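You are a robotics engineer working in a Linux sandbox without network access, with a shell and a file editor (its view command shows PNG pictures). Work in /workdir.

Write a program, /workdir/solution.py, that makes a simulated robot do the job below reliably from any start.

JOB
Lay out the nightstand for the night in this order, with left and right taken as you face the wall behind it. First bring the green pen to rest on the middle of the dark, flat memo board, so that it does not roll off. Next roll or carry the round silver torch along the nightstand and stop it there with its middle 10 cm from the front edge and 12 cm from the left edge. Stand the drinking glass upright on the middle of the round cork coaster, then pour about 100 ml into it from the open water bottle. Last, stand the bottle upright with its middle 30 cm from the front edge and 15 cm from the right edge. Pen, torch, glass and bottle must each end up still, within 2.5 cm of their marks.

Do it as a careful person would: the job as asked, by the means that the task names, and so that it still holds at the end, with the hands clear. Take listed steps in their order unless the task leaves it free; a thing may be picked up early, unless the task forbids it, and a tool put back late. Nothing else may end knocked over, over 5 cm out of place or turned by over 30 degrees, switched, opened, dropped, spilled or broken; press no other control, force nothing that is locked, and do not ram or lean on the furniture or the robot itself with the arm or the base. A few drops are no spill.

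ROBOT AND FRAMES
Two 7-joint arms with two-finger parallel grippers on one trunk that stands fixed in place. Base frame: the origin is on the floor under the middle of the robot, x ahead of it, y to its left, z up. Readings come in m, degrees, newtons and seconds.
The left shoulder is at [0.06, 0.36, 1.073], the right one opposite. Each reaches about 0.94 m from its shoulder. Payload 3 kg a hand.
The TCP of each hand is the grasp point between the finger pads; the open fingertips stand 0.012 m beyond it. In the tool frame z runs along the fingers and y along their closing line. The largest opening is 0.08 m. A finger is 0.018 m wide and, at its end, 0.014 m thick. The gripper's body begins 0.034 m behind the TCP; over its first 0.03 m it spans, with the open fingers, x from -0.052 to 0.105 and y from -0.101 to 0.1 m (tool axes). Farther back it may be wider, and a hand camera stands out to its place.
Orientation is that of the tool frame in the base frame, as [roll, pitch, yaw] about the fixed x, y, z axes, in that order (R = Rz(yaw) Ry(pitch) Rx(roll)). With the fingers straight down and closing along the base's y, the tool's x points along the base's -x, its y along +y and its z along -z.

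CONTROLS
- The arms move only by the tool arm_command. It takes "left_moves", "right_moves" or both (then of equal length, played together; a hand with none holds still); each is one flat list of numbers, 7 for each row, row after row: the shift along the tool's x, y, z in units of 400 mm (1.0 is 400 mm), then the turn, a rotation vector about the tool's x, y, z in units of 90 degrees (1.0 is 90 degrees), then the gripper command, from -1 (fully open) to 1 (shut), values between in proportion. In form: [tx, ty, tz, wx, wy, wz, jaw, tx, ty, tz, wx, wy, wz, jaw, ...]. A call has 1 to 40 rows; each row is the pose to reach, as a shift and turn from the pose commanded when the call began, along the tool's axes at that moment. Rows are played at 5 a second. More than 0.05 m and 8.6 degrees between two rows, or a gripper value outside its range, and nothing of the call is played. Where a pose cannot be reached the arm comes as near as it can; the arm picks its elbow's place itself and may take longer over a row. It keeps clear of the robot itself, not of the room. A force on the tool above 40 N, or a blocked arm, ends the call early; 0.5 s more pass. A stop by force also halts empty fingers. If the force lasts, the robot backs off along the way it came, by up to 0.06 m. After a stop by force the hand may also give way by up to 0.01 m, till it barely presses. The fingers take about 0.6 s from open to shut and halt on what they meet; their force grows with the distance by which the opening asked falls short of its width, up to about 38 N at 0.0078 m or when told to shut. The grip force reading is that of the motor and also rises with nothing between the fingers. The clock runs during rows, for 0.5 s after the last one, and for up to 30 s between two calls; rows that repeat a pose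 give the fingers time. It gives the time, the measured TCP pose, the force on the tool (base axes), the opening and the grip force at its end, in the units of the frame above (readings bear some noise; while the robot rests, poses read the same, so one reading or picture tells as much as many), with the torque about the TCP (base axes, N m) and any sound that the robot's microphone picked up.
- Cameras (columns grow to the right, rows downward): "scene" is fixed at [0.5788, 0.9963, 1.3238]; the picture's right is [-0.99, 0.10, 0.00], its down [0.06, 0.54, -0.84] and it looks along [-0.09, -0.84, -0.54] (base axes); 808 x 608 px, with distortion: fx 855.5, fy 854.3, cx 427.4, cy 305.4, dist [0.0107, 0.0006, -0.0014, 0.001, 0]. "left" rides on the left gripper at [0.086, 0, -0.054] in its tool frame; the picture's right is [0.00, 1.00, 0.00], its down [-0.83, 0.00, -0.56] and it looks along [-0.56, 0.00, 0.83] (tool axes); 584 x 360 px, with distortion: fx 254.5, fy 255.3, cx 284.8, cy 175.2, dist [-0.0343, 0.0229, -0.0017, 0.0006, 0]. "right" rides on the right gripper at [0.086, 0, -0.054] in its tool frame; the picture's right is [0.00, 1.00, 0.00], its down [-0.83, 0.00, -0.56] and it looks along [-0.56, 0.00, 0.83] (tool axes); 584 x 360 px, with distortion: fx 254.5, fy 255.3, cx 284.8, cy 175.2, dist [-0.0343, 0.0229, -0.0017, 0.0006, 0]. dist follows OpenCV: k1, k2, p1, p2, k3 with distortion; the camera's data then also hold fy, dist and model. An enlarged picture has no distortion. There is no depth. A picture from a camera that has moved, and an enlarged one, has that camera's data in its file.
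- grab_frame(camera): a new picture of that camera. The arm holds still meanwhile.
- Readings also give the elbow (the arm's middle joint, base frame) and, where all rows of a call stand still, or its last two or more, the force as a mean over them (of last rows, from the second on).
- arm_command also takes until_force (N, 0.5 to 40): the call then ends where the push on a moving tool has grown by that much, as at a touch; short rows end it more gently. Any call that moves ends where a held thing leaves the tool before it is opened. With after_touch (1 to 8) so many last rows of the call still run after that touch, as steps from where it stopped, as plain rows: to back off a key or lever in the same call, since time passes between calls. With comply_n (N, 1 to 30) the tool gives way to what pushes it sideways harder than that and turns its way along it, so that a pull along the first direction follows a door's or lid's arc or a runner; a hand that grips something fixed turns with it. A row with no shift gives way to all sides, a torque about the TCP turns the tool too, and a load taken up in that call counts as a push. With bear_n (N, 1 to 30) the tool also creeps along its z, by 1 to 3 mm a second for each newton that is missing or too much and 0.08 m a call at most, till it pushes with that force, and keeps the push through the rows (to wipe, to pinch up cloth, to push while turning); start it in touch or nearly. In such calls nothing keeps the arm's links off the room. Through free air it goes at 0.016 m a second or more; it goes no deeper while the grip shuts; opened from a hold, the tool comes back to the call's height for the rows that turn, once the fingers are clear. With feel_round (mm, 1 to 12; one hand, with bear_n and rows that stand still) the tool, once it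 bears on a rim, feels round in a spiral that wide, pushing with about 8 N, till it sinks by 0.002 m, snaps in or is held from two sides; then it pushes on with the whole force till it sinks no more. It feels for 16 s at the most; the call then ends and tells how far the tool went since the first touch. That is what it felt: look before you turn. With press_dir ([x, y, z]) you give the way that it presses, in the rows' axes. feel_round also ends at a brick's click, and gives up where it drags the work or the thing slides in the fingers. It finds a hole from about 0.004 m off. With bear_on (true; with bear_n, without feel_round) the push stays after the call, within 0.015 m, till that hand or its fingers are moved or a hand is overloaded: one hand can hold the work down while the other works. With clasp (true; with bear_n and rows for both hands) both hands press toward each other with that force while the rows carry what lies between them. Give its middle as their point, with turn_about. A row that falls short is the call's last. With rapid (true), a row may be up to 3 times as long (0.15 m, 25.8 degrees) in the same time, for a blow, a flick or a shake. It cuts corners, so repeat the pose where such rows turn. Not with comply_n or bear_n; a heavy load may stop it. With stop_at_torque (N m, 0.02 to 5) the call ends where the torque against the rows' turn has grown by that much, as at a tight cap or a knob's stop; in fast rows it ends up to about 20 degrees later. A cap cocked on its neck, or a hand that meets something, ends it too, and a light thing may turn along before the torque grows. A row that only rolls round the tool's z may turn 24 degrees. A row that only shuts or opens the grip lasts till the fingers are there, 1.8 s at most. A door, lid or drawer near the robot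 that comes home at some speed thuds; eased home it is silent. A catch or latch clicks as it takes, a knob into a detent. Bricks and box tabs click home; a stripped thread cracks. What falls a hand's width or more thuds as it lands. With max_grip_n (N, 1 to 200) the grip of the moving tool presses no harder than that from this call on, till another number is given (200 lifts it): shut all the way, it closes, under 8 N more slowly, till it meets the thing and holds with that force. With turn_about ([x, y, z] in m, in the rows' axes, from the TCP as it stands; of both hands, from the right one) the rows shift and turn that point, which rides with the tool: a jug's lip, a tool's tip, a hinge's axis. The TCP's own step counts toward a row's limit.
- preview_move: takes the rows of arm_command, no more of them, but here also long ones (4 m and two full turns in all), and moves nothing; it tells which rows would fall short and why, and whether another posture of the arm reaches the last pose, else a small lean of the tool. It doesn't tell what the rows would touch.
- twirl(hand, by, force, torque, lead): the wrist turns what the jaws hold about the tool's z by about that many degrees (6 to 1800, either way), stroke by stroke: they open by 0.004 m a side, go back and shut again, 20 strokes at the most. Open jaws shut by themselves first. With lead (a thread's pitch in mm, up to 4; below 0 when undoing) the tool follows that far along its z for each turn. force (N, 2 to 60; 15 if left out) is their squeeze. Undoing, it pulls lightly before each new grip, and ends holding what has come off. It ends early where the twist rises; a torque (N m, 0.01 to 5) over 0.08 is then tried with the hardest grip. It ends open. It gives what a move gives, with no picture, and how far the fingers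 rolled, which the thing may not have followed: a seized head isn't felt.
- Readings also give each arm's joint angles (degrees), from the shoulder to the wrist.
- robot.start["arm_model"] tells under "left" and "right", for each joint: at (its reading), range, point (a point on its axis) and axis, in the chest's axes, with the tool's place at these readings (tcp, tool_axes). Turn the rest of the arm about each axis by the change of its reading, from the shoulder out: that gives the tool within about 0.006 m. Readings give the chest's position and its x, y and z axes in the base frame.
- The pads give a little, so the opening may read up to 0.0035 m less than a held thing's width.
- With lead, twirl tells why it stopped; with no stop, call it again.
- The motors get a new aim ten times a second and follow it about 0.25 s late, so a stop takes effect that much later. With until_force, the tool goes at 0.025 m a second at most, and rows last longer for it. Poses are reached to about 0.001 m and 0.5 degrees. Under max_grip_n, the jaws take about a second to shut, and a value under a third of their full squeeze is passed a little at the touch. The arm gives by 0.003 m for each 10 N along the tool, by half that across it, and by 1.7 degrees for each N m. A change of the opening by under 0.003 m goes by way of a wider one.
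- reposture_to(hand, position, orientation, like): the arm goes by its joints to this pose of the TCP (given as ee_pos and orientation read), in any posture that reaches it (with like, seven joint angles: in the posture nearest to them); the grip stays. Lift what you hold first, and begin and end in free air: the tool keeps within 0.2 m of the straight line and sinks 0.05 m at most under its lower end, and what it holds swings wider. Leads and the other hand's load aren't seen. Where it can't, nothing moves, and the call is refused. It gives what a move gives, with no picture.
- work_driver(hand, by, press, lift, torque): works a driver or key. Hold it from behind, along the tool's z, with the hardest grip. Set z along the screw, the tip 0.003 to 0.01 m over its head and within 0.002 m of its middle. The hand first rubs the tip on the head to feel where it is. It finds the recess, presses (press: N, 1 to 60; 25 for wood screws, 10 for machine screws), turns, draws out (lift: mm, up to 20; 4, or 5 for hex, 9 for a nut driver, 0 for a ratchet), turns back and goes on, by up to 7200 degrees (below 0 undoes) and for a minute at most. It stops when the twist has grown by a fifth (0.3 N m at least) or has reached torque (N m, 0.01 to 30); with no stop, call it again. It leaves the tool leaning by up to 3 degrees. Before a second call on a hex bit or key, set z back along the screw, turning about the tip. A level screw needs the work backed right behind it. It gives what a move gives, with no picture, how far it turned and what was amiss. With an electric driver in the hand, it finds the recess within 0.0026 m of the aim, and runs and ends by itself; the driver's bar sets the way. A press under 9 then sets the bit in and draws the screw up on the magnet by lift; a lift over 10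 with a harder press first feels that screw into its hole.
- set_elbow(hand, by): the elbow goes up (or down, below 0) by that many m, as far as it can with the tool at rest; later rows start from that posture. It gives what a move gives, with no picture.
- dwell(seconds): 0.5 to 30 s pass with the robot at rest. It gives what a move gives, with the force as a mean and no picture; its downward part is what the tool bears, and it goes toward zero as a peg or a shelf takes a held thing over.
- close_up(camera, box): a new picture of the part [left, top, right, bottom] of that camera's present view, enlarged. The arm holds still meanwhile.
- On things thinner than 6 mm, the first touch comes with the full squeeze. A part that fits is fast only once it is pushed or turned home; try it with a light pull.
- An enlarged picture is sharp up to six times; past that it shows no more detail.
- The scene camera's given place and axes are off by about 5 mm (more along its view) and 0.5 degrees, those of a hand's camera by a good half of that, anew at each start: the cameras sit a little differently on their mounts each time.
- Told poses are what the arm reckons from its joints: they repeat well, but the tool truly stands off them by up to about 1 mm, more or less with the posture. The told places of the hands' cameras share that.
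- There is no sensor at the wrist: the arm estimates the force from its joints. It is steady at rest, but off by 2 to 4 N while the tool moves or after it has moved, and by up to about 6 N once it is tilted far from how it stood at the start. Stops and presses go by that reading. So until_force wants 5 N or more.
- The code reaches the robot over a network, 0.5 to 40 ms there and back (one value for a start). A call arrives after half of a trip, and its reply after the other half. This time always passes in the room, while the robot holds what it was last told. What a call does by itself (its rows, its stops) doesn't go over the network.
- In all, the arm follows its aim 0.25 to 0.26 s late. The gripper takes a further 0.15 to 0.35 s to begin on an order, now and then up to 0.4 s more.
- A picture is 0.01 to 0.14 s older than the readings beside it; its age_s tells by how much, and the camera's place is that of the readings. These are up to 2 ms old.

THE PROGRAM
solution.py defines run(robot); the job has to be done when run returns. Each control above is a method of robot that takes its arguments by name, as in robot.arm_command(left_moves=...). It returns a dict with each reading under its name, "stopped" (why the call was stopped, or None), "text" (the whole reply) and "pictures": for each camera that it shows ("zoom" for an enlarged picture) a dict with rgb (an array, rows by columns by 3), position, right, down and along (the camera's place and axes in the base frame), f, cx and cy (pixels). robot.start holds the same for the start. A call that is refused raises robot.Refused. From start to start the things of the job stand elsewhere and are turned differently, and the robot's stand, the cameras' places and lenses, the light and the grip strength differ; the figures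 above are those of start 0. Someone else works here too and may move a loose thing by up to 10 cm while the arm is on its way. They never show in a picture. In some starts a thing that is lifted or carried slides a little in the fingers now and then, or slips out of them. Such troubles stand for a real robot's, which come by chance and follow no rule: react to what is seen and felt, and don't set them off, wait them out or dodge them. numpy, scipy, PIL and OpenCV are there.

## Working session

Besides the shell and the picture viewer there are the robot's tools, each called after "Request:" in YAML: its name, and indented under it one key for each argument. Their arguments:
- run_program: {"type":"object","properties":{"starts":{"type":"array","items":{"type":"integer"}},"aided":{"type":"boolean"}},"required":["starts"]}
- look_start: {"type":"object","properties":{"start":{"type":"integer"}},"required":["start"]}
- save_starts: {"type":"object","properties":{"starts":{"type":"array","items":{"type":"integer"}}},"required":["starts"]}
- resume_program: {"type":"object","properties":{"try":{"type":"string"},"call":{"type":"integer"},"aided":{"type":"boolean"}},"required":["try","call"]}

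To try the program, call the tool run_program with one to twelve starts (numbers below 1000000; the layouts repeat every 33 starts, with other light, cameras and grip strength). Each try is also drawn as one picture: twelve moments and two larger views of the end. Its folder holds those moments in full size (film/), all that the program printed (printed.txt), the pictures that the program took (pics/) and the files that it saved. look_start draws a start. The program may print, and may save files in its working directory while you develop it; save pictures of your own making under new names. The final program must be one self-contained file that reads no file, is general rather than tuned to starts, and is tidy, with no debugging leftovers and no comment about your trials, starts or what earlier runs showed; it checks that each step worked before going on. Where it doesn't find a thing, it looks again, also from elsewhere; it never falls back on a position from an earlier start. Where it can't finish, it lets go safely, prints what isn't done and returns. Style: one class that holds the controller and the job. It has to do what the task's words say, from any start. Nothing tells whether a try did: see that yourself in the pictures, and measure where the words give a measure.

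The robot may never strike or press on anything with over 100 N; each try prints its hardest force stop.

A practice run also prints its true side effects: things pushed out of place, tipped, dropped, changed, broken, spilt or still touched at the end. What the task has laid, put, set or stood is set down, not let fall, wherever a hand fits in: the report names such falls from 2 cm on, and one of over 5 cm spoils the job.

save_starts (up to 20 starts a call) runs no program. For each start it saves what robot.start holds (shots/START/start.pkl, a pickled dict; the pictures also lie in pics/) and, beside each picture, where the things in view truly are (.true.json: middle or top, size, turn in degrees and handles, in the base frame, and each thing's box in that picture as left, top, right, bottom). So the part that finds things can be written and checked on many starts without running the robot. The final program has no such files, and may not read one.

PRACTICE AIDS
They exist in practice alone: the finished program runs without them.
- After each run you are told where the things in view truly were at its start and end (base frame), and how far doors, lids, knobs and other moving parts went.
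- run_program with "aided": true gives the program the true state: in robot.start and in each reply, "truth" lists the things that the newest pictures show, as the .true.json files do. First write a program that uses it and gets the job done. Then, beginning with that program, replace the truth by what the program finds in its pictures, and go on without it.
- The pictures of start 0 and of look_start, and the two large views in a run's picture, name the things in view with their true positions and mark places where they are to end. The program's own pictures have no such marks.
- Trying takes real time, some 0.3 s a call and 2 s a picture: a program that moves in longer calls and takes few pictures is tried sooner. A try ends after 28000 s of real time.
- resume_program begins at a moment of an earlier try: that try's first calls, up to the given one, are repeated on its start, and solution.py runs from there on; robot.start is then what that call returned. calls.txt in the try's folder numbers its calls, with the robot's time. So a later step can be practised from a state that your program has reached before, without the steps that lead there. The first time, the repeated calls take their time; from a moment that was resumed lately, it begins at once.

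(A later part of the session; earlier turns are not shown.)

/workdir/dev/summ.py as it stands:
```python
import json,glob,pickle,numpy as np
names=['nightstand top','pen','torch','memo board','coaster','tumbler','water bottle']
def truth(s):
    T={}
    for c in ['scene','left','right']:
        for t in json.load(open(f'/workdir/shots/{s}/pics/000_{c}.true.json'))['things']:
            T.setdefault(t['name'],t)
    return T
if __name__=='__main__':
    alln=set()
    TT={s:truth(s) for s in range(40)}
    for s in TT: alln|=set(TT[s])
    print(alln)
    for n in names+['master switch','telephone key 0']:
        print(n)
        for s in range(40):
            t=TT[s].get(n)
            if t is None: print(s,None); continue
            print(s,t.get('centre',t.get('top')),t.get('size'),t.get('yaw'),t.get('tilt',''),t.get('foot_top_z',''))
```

```bash
cd /workdir; cat > dev/mont.py <<'E'
import sys,numpy as np
from PIL import Image,ImageDraw
def mont(files,out,cols,scale=1.0,gamma=0.7,crop=None,labels=None):
    ims=[]
    for i,f in enumerate(files):
        im=Image.open(f).convert('RGB') if isinstance(f,str) else Image.fromarray(f)
        if crop: im=im.crop(crop)
        if scale!=1: im=im.resize((int(im.width*scale),int(im.height*scale)),Image.LANCZOS)
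        a=(255*(np.asarray(im)/255.)**gamma).astype(np.uint8); im=Image.fromarray(a)
        ImageDraw.Draw(im).text((3,3),labels[i] if labels else (f[-32:] if isinstance(f,str) else str(i)),fill=(255,255,0))
        ims.append(im)
    w=max(i.width for i in ims);h=max(i.height for i in ims)
    rows=(len(ims)+cols-1)//cols
    M=Image.new('RGB',(w*cols,h*rows))
    for k,im in enumerate(ims): M.paste(im,((k%cols)*w,(k//cols)*h))
    M.save(out)
E
cd dev; python3 -c "
from mont import mont
mont([f'../shots/{s}/pics/000_scene.png' for s in range(1,13)],'m1.png',4,0.6)
mont([f'../shots/{s}/pics/000_left.png' for s in range(1,13)],'m2.png',3,1)
from summ import *
import pickle
for s in range(40):
    T=truth(s); d=pickle.load(open(f'../shots/{s}/start.pkl','rb'))
    p=d['pictures']
    print(s,d['left_ee_pos'],d['right_ee_pos'],np.round(p['scene']['position'],2),np.round(p['scene']['along'],2),p['scene']['rgb'].shape,p['scene']['f'],p['left']['rgb'].shape,p['left']['f'],d['chest position'])
for s in range(33):
    T=truth(s)
    for n in ['lid','tote bag','near pillow','telephone handset','handset cord']:
        if n in T: print(s,T[n])
" | cut -c1-260
```

```text
0 [0.5389, 0.0981, 0.8872] [0.5834, -0.3503, 0.9233] [0.58 1.   1.32] [-0.09 -0.84 -0.54] (608, 808, 3) 855.5 (360, 584, 3) 254.5 [-0.0002, 0.0002, 1.073]
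1 [0.5101, 0.1879, 0.9469] [0.5335, -0.2432, 0.9516] [0.42 0.65 1.36] [ 0.06 -0.66 -0.75] (608, 808, 3) 794.9 (360, 584, 3) 254.5 [0.0001, -0.0, 1.073]
2 [0.6441, 0.249, 0.9048] [0.6286, -0.2349, 0.9602] [0.12 0.51 1.38] [ 0.46 -0.45 -0.76] (608, 808, 3) 855.5 (360, 584, 3) 254.5 [0.0001, 0.0, 1.0732]
3 [0.5888, 0.1755, 0.8795] [0.6098, -0.3023, 0.8761] [0.2  0.87 1.44] [ 0.24 -0.71 -0.66] (608, 808, 3) 855.5 (360, 584, 3) 254.5 [0.0, -0.0001, 1.073]
4 [0.5133, 0.2655, 0.9054] [0.5617, -0.2665, 0.9045] [ 0.17 -0.57  1.21] [ 0.45  0.69 -0.56] (608, 808, 3) 855.5 (360, 584, 3) 254.5 [-0.0, 0.0001, 1.073]
5 [0.6111, 0.2401, 0.9261] [0.5576, -0.2131, 0.8761] [0.38 1.13 1.32] [ 0.09 -0.84 -0.54] (608, 808, 3) 855.5 (360, 584, 3) 254.5 [0.0001, -0.0001, 1.0729]
6 [0.558, 0.2434, 0.9397] [0.6195, -0.2116, 0.9733] [ 0.36 -0.72  1.21] [ 0.21  0.82 -0.54] (608, 808, 3) 795.8 (360, 584, 3) 254.5 [-0.0, 0.0001, 1.073]
7 [0.5829, 0.2815, 0.972] [0.6513, -0.181, 0.9031] [ 0.2  -0.54  1.31] [ 0.35  0.69 -0.63] (608, 808, 3) 749.7 (360, 584, 3) 254.5 [-0.0002, -0.0002, 1.0729]
8 [0.6575, 0.2348, 0.9704] [0.5089, -0.2846, 0.9587] [0.38 0.67 1.31] [ 0.1  -0.7  -0.71] (608, 808, 3) 734.3 (360, 584, 3) 254.5 [-0.0, 0.0, 1.0728]
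9 [0.6197, 0.2736, 0.9393] [0.5256, -0.16, 0.9148] [0.4  0.84 1.17] [ 0.12 -0.8  -0.58] (608, 808, 3) 855.5 (360, 584, 3) 254.5 [0.0001, 0.0001, 1.073]
10 [0.5911, 0.1321, 0.9474] [0.5132, -0.3525, 0.9566] [ 0.26 -0.76  1.2 ] [ 0.27  0.81 -0.53] (608, 808, 3) 811.2 (360, 584, 3) 254.5 [-0.0, -0.0001, 1.0729]
11 [0.5833, 0.1883, 0.8869] [0.5141, -0.2182, 0.9633] [ 0.1  -0.91  1.45] [ 0.36  0.72 -0.6 ] (608, 808, 3) 855.5 (360, 584, 3) 254.5 [0.0001, -0.0, 1.0731]
12 [0.6302, 0.1611, 0.9055] [0.4653, -0.2424, 0.9646] [0.13 0.57 1.26] [ 0.39 -0.68 -0.62] (608, 808, 3) 705.1 (360, 584, 3) 254.5 [0.0, 0.0, 1.0729]
13 [0.5043, 0.2125, 0.9627] [0.4956, -0.2515, 0.8731] [0.29 0.69 1.27] [ 0.22 -0.73 -0.65] (608, 808, 3) 753.3 (360, 584, 3) 254.5 [-0.0001, 0.0001, 1.073]
14 [0.6295, 0.2449, 0.912] [0.6174, -0.2197, 0.9594] [ 0.57 -0.61  1.32] [-0.05  0.69 -0.72] (608, 808, 3) 855.5 (360, 584, 3) 254.5 [-0.0001, -0.0001, 1.0731]
15 [0.4945, 0.1458, 0.9476] [0.431, -0.2808, 0.9475] [0.59 0.59 1.38] [-0.07 -0.63 -0.77] (608, 808, 3) 855.5 (360, 584, 3) 254.5 [-0.0001, -0.0002, 1.0729]
16 [0.5071, 0.1548, 0.9822] [0.5424, -0.2394, 0.9687] [0.72 0.68 1.33] [-0.26 -0.71 -0.65] (608, 808, 3) 713.6 (360, 584, 3) 254.5 [0.0001, -0.0001, 1.0729]
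17 [0.4543, 0.2843, 0.9777] [0.5435, -0.1469, 0.8828] [-0.01  0.69  1.19] [ 0.55 -0.63 -0.54] (608, 808, 3) 832.4 (360, 584, 3) 254.5 [-0.0, 0.0, 1.0731]
18 [0.4464, 0.2723, 0.9569] [0.5271, -0.1843, 0.9599] [ 0.15 -0.55  1.26] [ 0.43  0.68 -0.59] (608, 808, 3) 827.0 (360, 584, 3) 254.5 [0.0, -0.0, 1.0729]
19 [0.6387, 0.2503, 0.8853] [0.5595, -0.1965, 0.8831] [0.2  0.66 1.29] [ 0.28 -0.67 -0.68] (608, 808, 3) 694.4 (360, 584, 3) 254.5 [-0.0, 0.0002, 1.0731]
20 [0.4854, 0.2065, 0.9634] [0.6058, -0.2389, 0.9029] [ 0.14 -0.55  1.35] [ 0.38  0.61 -0.69] (608, 808, 3) 737.6 (360, 584, 3) 254.5 [0.0001, -0.0001, 1.0731]
21 [0.5033, 0.2759, 0.966] [0.5839, -0.237, 0.9439] [-0.14 -1.05  1.65] [ 0.48  0.67 -0.57] (608, 808, 3) 855.5 (360, 584, 3) 254.5 [0.0001, 0.0002, 1.0732]
22 [0.5079, 0.2397, 0.8875] [0.5075, -0.1735, 0.935] [ 0.36 -0.69  1.22] [ 0.2   0.77 -0.61] (608, 808, 3) 855.5 (360, 584, 3) 254.5 [0.0001, 0.0002, 1.073]
23 [0.4777, 0.2099, 0.9279] [0.4959, -0.3046, 0.922] [ 0.37 -0.78  1.19] [ 0.18  0.8  -0.57] (608, 808, 3) 837.8 (360, 584, 3) 254.5 [-0.0, 0.0002, 1.0731]
24 [0.6178, 0.2627, 0.905] [0.4945, -0.2071, 0.8857] [ 0.57 -0.84  1.66] [-0.05  0.62 -0.79] (608, 808, 3) 855.5 (360, 584, 3) 254.5 [-0.0002, -0.0001, 1.0731]
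25 [0.6159, 0.2376, 0.9252] [0.528, -0.2171, 0.8837] [0.16 0.66 1.25] [ 0.31 -0.71 -0.64] (608, 808, 3) 747.7 (360, 584, 3) 254.5 [0.0, -0.0, 1.0731]
26 [0.5504, 0.2215, 0.898] [0.5737, -0.3078, 0.8895] [0.55 0.74 1.14] [-0.1  -0.82 -0.57] (608, 808, 3) 780.7 (360, 584, 3) 254.5 [-0.0001, -0.0001, 1.0731]
27 [0.55, 0.2529, 0.887] [0.5308, -0.2998, 0.956] [ 0.7  -0.65  1.29] [-0.19  0.68 -0.71] (608, 808, 3) 739.0 (360, 584, 3) 254.5 [0.0, 0.0001, 1.073]
28 [0.5067, 0.2043, 0.8845] [0.6034, -0.2567, 0.9102] [ 0.06 -0.64  1.14] [ 0.57  0.66 -0.49] (608, 808, 3) 855.5 (360, 584, 3) 254.5 [0.0, -0.0001, 1.073]
29 [0.5384, 0.1467, 0.8776] [0.5032, -0.2682, 0.9626] [ 0.45 -0.73  1.29] [ 0.04  0.73 -0.69] (608, 808, 3) 855.5 (360, 584, 3) 254.5 [-0.0, -0.0, 1.0729]
30 [0.577, 0.2479, 0.8994] [0.5871, -0.348, 0.8813] [ 0.02 -0.51  1.26] [ 0.66  0.46 -0.59] (608, 808, 3) 855.5 (360, 584, 3) 254.5 [-0.0001, 0.0001, 1.073]
31 [0.4987, 0.2138, 0.886] [0.5531, -0.2772, 0.9571] [ 0.33 -0.59  1.38] [ 0.15  0.64 -0.76] (608, 808, 3) 855.5 (360, 584, 3) 254.5 [0.0001, -0.0001, 1.0731]
32 [0.504, 0.1498, 0.8776] [0.5791, -0.197, 0.8974] [ 0.53 -0.93  1.49] [-0.04  0.73 -0.68] (608, 808, 3) 855.5 (360, 584, 3) 254.5 [0.0, 0.0003, 1.0729]
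33 [0.6061, 0.1482, 0.9124] [0.4968, -0.3048, 0.9317] [ 0.12 -0.6   1.29] [ 0.42  0.65 -0.64] (608, 808, 3) 828.9 (360, 584, 3) 254.5 [0.0001, 0.0, 1.073]
34 [0.6387, 0.2567, 0.9032] [0.6291, -0.2579, 0.9304] [0.34 0.74 1.2 ] [ 0.14 -0.81 -0.57] (608, 808, 3) 674.8 (360, 584, 3) 254.5 [0.0, -0.0001, 1.0731]
35 [0.4667, 0.228, 0.9821] [0.5453, -0.1983, 0.9187] [0.43 0.79 1.21] [ 0.07 -0.8  -0.59] (608, 808, 3) 834.2 (360, 584, 3) 254.5 [-0.0001, -0.0001, 1.073]
36 [0.5116, 0.2574, 0.9003] [0.5176, -0.2133, 0.8982] [0.13 0.65 1.13] [ 0.39 -0.75 -0.53] (608, 808, 3) 749.6 (360, 584, 3) 254.5 [-0.0, -0.0001, 1.0729]
37 [0.5871, 0.2231, 0.9062] [0.4963, -0.1547, 0.9355] [ 0.15 -0.89  1.4 ] [ 0.34  0.75 -0.57] (608, 808, 3) 855.5 (360, 584, 3) 254.5 [0.0001, 0.0, 1.073]
38 [0.609, 0.2952, 0.931] [0.5455, -0.2539, 0.9264] [0.25 0.64 1.31] [ 0.28 -0.67 -0.69] (608, 808, 3) 638.6 (360, 584, 3) 254.5 [0.0, -0.0, 1.0731]
39 [0.6109, 0.2192, 0.9488] [0.4871, -0.2386, 0.9737] [ 0.71 -0.57  1.4 ] [-0.14  0.6  -0.78] (608, 808, 3) 730.0 (360, 584, 3) 254.5 [0.0001, -0.0001, 1.0731]
2 {'name': 'telephone handset', 'centre': [0.732, 0.211, 0.602], 'size': [0.049, 0.177, 0.045], 'yaw': -90.0, 'tilt': 7, 'foot_top_z': [0.57, 0.634], 'box': [179, 256, 296, 373]}
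4 {'name': 'tote bag', 'centre': [0.535, -0.538, 0.724], 'corners': [[0.641, -0.358, 0.568], [0.268, -0.468, 0.785], [0.271, -0.598, 0.805], [0.625, -0.728, 0.568]], 'top_z': 1.078, 'box': [652, 304, 859, 630]}
5 {'name': 'telephone handset', 'centre': [0.732, 0.261, 0.602], 'size': [0.049, 0.177, 0.045], 'yaw': -90.0, 'tilt': 7, 'foot_top_z': [0.57, 0.634], 'box': [200, 363, 310, 418]}
6 {'name': 'telephone handset', 'centre': [0.732, 0.211, 0.602], 'size': [0.049, 0.177, 0.045], 'yaw': -90.0, 'tilt': 7, 'foot_top_z': [0.57, 0.634], 'box': [452, 254, 574, 307]}
7 {'name': 'lid', 'centre': [0.76, -0.12, 0.557], 'size': [0.03, 0.03, 0.015], 'yaw': -90.0, 'tilt': 0, 'foot_top_z': [0.55, 0.565], 'box': [650, 443, 663, 465]}
7 {'name': 'near pillow', 'centre': [0.713, -0.493, 0.695], 'corners': [[0.749, -0.816, 0.873], [0.746, -0.15, 0.668], [0.613, -0.228, 0.59], [0.644, -0.813, 0.612]], 'top_z': 0.885, 'box': [623, 265, 860, 608]}
7 {'name': 'telephone handset', 'centre': [0.682, 0.261, 0.602], 'size': [0.049, 0.177, 0.045], 'yaw': -90.0, 'tilt': 7, 'foot_top_z': [0.57, 0.634], 'box': [412, 255, 520, 320]}
8 {'name': 'tote bag', 'centre': [0.486, -0.588, 0.724], 'corners': [[0.591, -0.408, 0.568], [0.218, -0.518, 0.785], [0.221, -0.648, 0.805], [0.575, -0.778, 0.568]], 'top_z': 1.078, 'box': [398, -20, 646, 173]}
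8 {'name': 'telephone handset', 'centre': [0.681, 0.211, 0.602], 'size': [0.049, 0.177, 0.045], 'yaw': -90.0, 'tilt': 7, 'foot_top_z': [0.57, 0.634], 'box': [155, 399, 305, 470]}
9 {'name': 'telephone handset', 'centre': [0.731, 0.261, 0.602], 'size': [0.049, 0.177, 0.045], 'yaw': -90.0, 'tilt': 7, 'foot_top_z': [0.57, 0.634], 'box': [102, 378, 273, 459]}
10 {'name': 'tote bag', 'centre': [0.486, -0.638, 0.724], 'corners': [[0.591, -0.458, 0.568], [0.218, -0.568, 0.785], [0.221, -0.698, 0.805], [0.575, -0.828, 0.568]], 'top_z': 1.078, 'box': [456, 306, 859, 630]}
10 {'name': 'telephone handset', 'centre': [0.681, 0.161, 0.602], 'size': [0.049, 0.177, 0.045], 'yaw': -90.0, 'tilt': 7, 'foot_top_z': [0.57, 0.634], 'box': [442, 259, 564, 317]}
11 {'name': 'telephone handset', 'centre': [0.732, 0.211, 0.602], 'size': [0.049, 0.177, 0.045], 'yaw': -90.0, 'tilt': 7, 'foot_top_z': [0.57, 0.634], 'box': [415, 241, 502, 294]}
12 {'name': 'telephone handset', 'centre': [0.731, 0.161, 0.602], 'size': [0.049, 0.177, 0.045], 'yaw': -90.0, 'tilt': 7, 'foot_top_z': [0.57, 0.634], 'box': [124, 353, 243, 441]}
13 {'name': 'tote bag', 'centre': [0.535, -0.588, 0.724], 'corners': [[0.641, -0.408, 0.568], [0.268, -0.518, 0.785], [0.271, -0.648, 0.805], [0.625, -0.778, 0.568]], 'top_z': 1.078, 'box': [410, -20, 672, 195]}
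14 {'name': 'telephone handset', 'centre': [0.732, 0.261, 0.602], 'size': [0.049, 0.177, 0.045], 'yaw': -90.0, 'tilt': 7, 'foot_top_z': [0.57, 0.634], 'box': [546, 188, 688, 224]}
16 {'name': 'tote bag', 'centre': [0.536, -0.588, 0.724], 'corners': [[0.641, -0.408, 0.568], [0.268, -0.518, 0.785], [0.271, -0.648, 0.805], [0.625, -0.778, 0.568]], 'top_z': 1.078, 'box': [220, -19, 387, 248]}
17 {'name': 'lid', 'centre': [0.76, -0.12, 0.557], 'size': [0.03, 0.03, 0.015], 'yaw': -90.0, 'tilt': 0, 'foot_top_z': [0.55, 0.565], 'box': [394, 240, 415, 258]}
17 {'name': 'tote bag', 'centre': [0.485, -0.538, 0.724], 'corners': [[0.591, -0.358, 0.568], [0.218, -0.468, 0.785], [0.221, -0.598, 0.805], [0.575, -0.728, 0.568]], 'top_z': 1.078, 'box': [584, -20, 773, 235]}
17 {'name': 'near pillow', 'centre': [0.713, -0.493, 0.695], 'corners': [[0.749, -0.816, 0.873], [0.746, -0.15, 0.668], [0.613, -0.228, 0.59], [0.644, -0.813, 0.612]], 'top_z': 0.885, 'box': [410, -20, 678, 238]}
18 {'name': 'tote bag', 'centre': [0.535, -0.538, 0.724], 'corners': [[0.641, -0.358, 0.568], [0.268, -0.468, 0.785], [0.271, -0.598, 0.805], [0.625, -0.728, 0.568]], 'top_z': 1.078, 'box': [690, 350, 859, 630]}
19 {'name': 'telephone handset', 'centre': [0.682, 0.261, 0.602], 'size': [0.049, 0.177, 0.045], 'yaw': -90.0, 'tilt': 7, 'foot_top_z': [0.57, 0.634], 'box': [121, 361, 254, 447]}
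20 {'name': 'lid', 'centre': [0.71, -0.17, 0.557], 'size': [0.03, 0.03, 0.015], 'yaw': -90.0, 'tilt': 0, 'foot_top_z': [0.55, 0.565], 'box': [632, 397, 648, 421]}
20 {'name': 'near pillow', 'centre': [0.663, -0.543, 0.695], 'corners': [[0.699, -0.865, 0.873], [0.696, -0.2, 0.668], [0.563, -0.278, 0.59], [0.594, -0.863, 0.612]], 'top_z': 0.885, 'box': [614, 233, 860, 608]}
20 {'name': 'telephone handset', 'centre': [0.632, 0.211, 0.602], 'size': [0.049, 0.177, 0.045], 'yaw': -90.0, 'tilt': 7, 'foot_top_z': [0.57, 0.634], 'box': [390, 219, 495, 289]}
21 {'name': 'tote bag', 'centre': [0.535, -0.538, 0.724], 'corners': [[0.641, -0.358, 0.568], [0.268, -0.468, 0.785], [0.271, -0.598, 0.805], [0.625, -0.728, 0.568]], 'top_z': 1.078, 'box': [419, 321, 772, 629]}
21 {'name': 'near pillow', 'centre': [0.763, -0.493, 0.695], 'corners': [[0.799, -0.816, 0.873], [0.796, -0.15, 0.668], [0.663, -0.228, 0.59], [0.694, -0.813, 0.612]], 'top_z': 0.885, 'box': [531, 269, 859, 630]}
22 {'name': 'telephone handset', 'centre': [0.731, 0.211, 0.602], 'size': [0.049, 0.177, 0.045], 'yaw': -90.0, 'tilt': 7, 'foot_top_z': [0.57, 0.634], 'box': [458, 201, 594, 261]}
23 {'name': 'tote bag', 'centre': [0.536, -0.638, 0.724], 'corners': [[0.641, -0.458, 0.568], [0.268, -0.568, 0.785], [0.271, -0.698, 0.805], [0.625, -0.828, 0.568]], 'top_z': 1.078, 'box': [294, 266, 859, 630]}
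23 {'name': 'handset cord', 'centre': [0.661, 0.223, 0.557], 'corners': [[0.788, 0.193, 0.562], [0.767, 0.231, 0.552], [0.621, 0.237, 0.557], [0.625, 0.162, 0.58]], 'top_z': 0.59, 'box': [447, 250, 468, 285]}
24 {'name': 'telephone handset', 'centre': [0.731, 0.161, 0.602], 'size': [0.049, 0.177, 0.045], 'yaw': -90.0, 'tilt': 7, 'foot_top_z': [0.57, 0.634], 'box': [514, 219, 622, 253]}
24 {'name': 'handset cord', 'centre': [0.661, 0.223, 0.557], 'corners': [[0.788, 0.193, 0.562], [0.767, 0.231, 0.552], [0.621, 0.237, 0.557], [0.626, 0.161, 0.58]], 'top_z': 0.59, 'box': [496, 213, 561, 247]}
25 {'name': 'telephone handset', 'centre': [0.681, 0.211, 0.602], 'size': [0.049, 0.177, 0.045], 'yaw': -90.0, 'tilt': 7, 'foot_top_z': [0.57, 0.634], 'box': [114, 350, 250, 437]}
26 {'name': 'tote bag', 'centre': [0.485, -0.588, 0.724], 'corners': [[0.591, -0.408, 0.568], [0.218, -0.518, 0.785], [0.221, -0.648, 0.805], [0.575, -0.778, 0.568]], 'top_z': 1.078, 'box': [298, -19, 526, 204]}
26 {'name': 'telephone handset', 'centre': [0.682, 0.211, 0.602], 'size': [0.049, 0.177, 0.045], 'yaw': -90.0, 'tilt': 7, 'foot_top_z': [0.57, 0.634], 'box': [130, 451, 297, 511]}
27 {'name': 'telephone handset', 'centre': [0.731, 0.211, 0.602], 'size': [0.049, 0.177, 0.045], 'yaw': -90.0, 'tilt': 7, 'foot_top_z': [0.57, 0.634], 'box': [549, 220, 679, 264]}
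28 {'name': 'telephone handset', 'centre': [0.632, 0.211, 0.602], 'size': [0.049, 0.177, 0.045], 'yaw': -90.0, 'tilt': 7, 'foot_top_z': [0.57, 0.634], 'box': [277, 250, 398, 326]}
29 {'name': 'telephone handset', 'centre': [0.681, 0.161, 0.602], 'size': [0.049, 0.177, 0.045], 'yaw': -90.0, 'tilt': 7, 'foot_top_z': [0.57, 0.634], 'box': [499, 196, 632, 249]}
30 {'name': 'tote bag', 'centre': [0.536, -0.638, 0.724], 'corners': [[0.641, -0.458, 0.568], [0.268, -0.568, 0.785], [0.271, -0.698, 0.805], [0.625, -0.828, 0.568]], 'top_z': 1.078, 'box': [686, 273, 859, 630]}
30 {'name': 'telephone handset', 'centre': [0.731, 0.161, 0.602], 'size': [0.049, 0.177, 0.045], 'yaw': -90.0, 'tilt': 7, 'foot_top_z': [0.57, 0.634], 'box': [269, 229, 371, 319]}
30 {'name': 'handset cord', 'centre': [0.661, 0.223, 0.557], 'corners': [[0.788, 0.193, 0.562], [0.767, 0.231, 0.552], [0.621, 0.237, 0.557], [0.625, 0.162, 0.58]], 'top_z': 0.59, 'box': [229, 279, 281, 337]}
31 {'name': 'telephone handset', 'centre': [0.681, 0.211, 0.602], 'size': [0.049, 0.177, 0.045], 'yaw': -90.0, 'tilt': 7, 'foot_top_z': [0.57, 0.634], 'box': [483, 167, 606, 223]}
```

View /workdir/dev/m1.png

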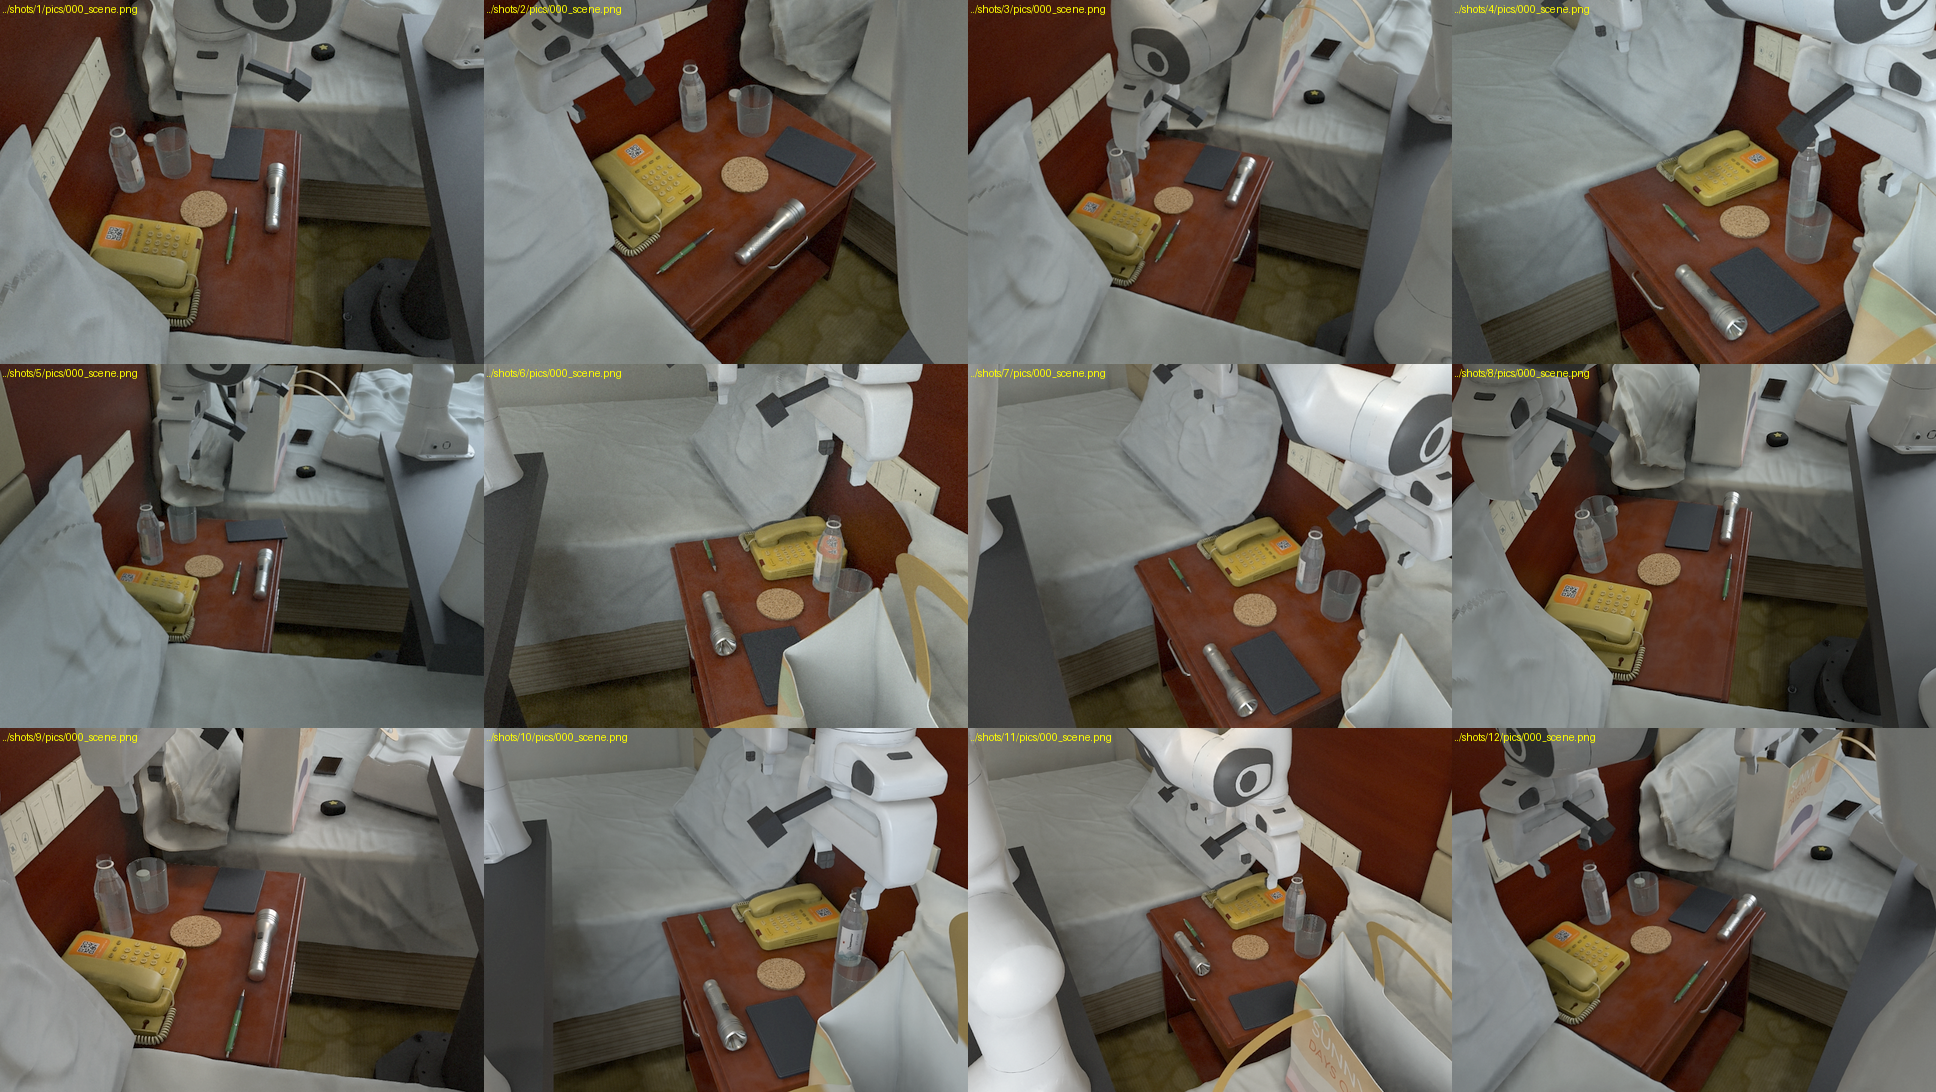

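View /workdir/dev/m2.png

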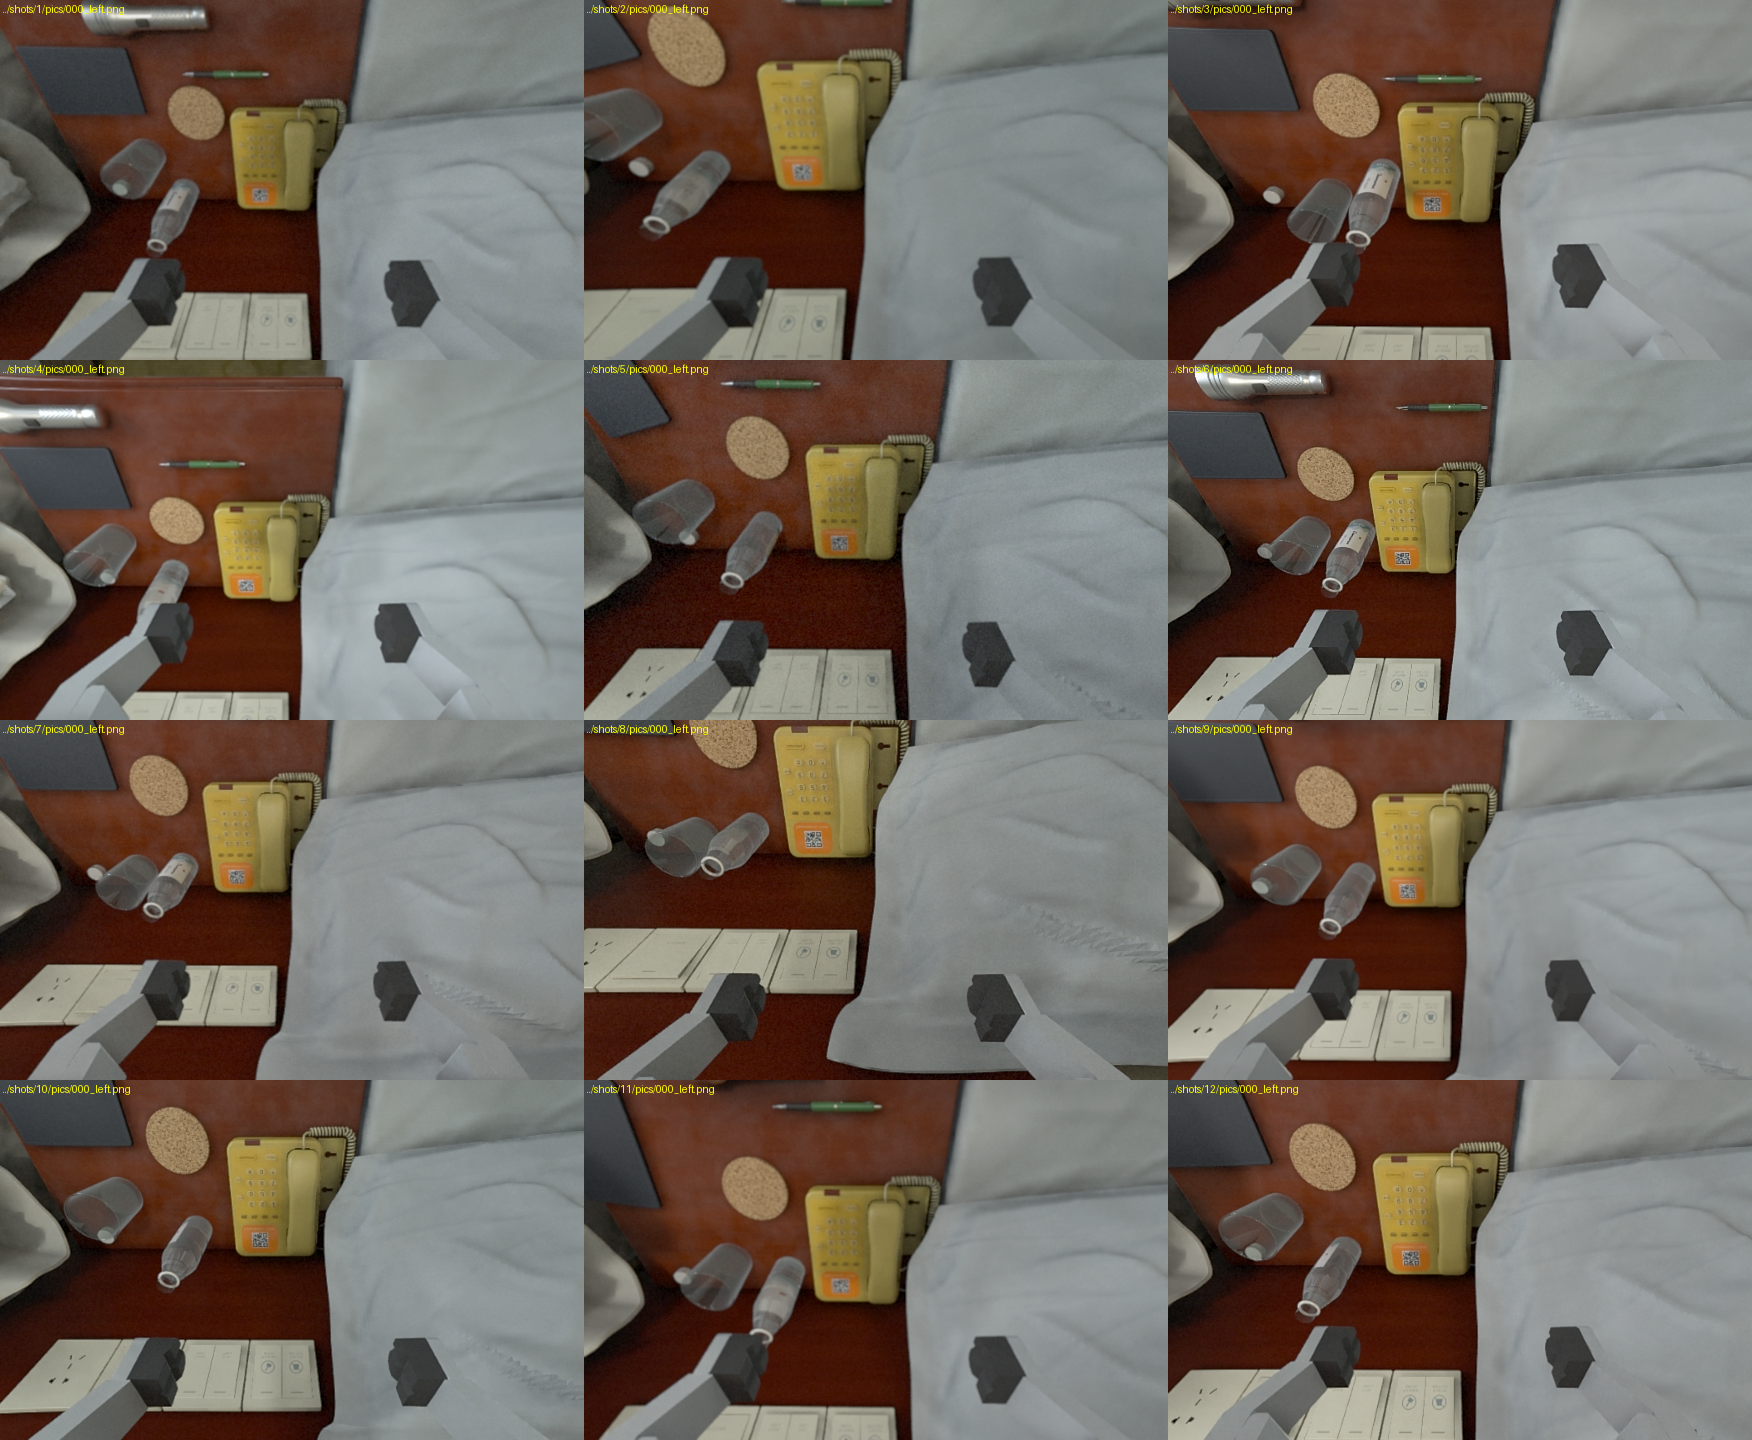

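Request:
look_start:
  start: 2

```text
time_s: 0.0
left_ee_pos: [0.6441, 0.249, 0.9048]
left_orientation: [-180.0, 0.0, 179.9]
left_contact_force: [0.0, 0.0, 0.0]
left_torque: [0.0, 0.0, 0.0]
left_gripper_width: 0.0801
left_grasp_force: 0.0
left_joint angles: [7.8, 20.3, 3.0, 117.5, -1.6, 42.2, 11.7]
left_elbow: [0.245, 0.33, 1.3409]
right_ee_pos: [0.6286, -0.2349, 0.9602]
right_orientation: [-180.0, 0.0, 180.0]
right_contact_force: [0.0, 0.0, 0.0]
right_torque: [0.0, 0.0, 0.0]
right_gripper_width: 0.0801
right_grasp_force: 0.0
right_joint angles: [7.8, 13.3, 4.8, 118.5, -1.5, 48.2, 13.4]
right_elbow: [0.2099, -0.333, 1.362]
chest position: [0.0001, 0.0, 1.0732]
chest axes: [[1.0, -0.0002, 0.0], [0.0002, 1.0, 0.0], [0.0, 0.0, 1.0]]
pictures: runs/003_start2/pics/000_scene.png, runs/003_start2/pics/000_right.png, runs/003_start2/pics/000_left.png
```

```bash
cd /workdir/dev; python3 -c "
from mont import mont
mont([f'../shots/{s}/pics/000_scene.png' for s in (2,4,9,14)],'m1.png',2,1.2,0.75)
"
```

```text
(no output)
```

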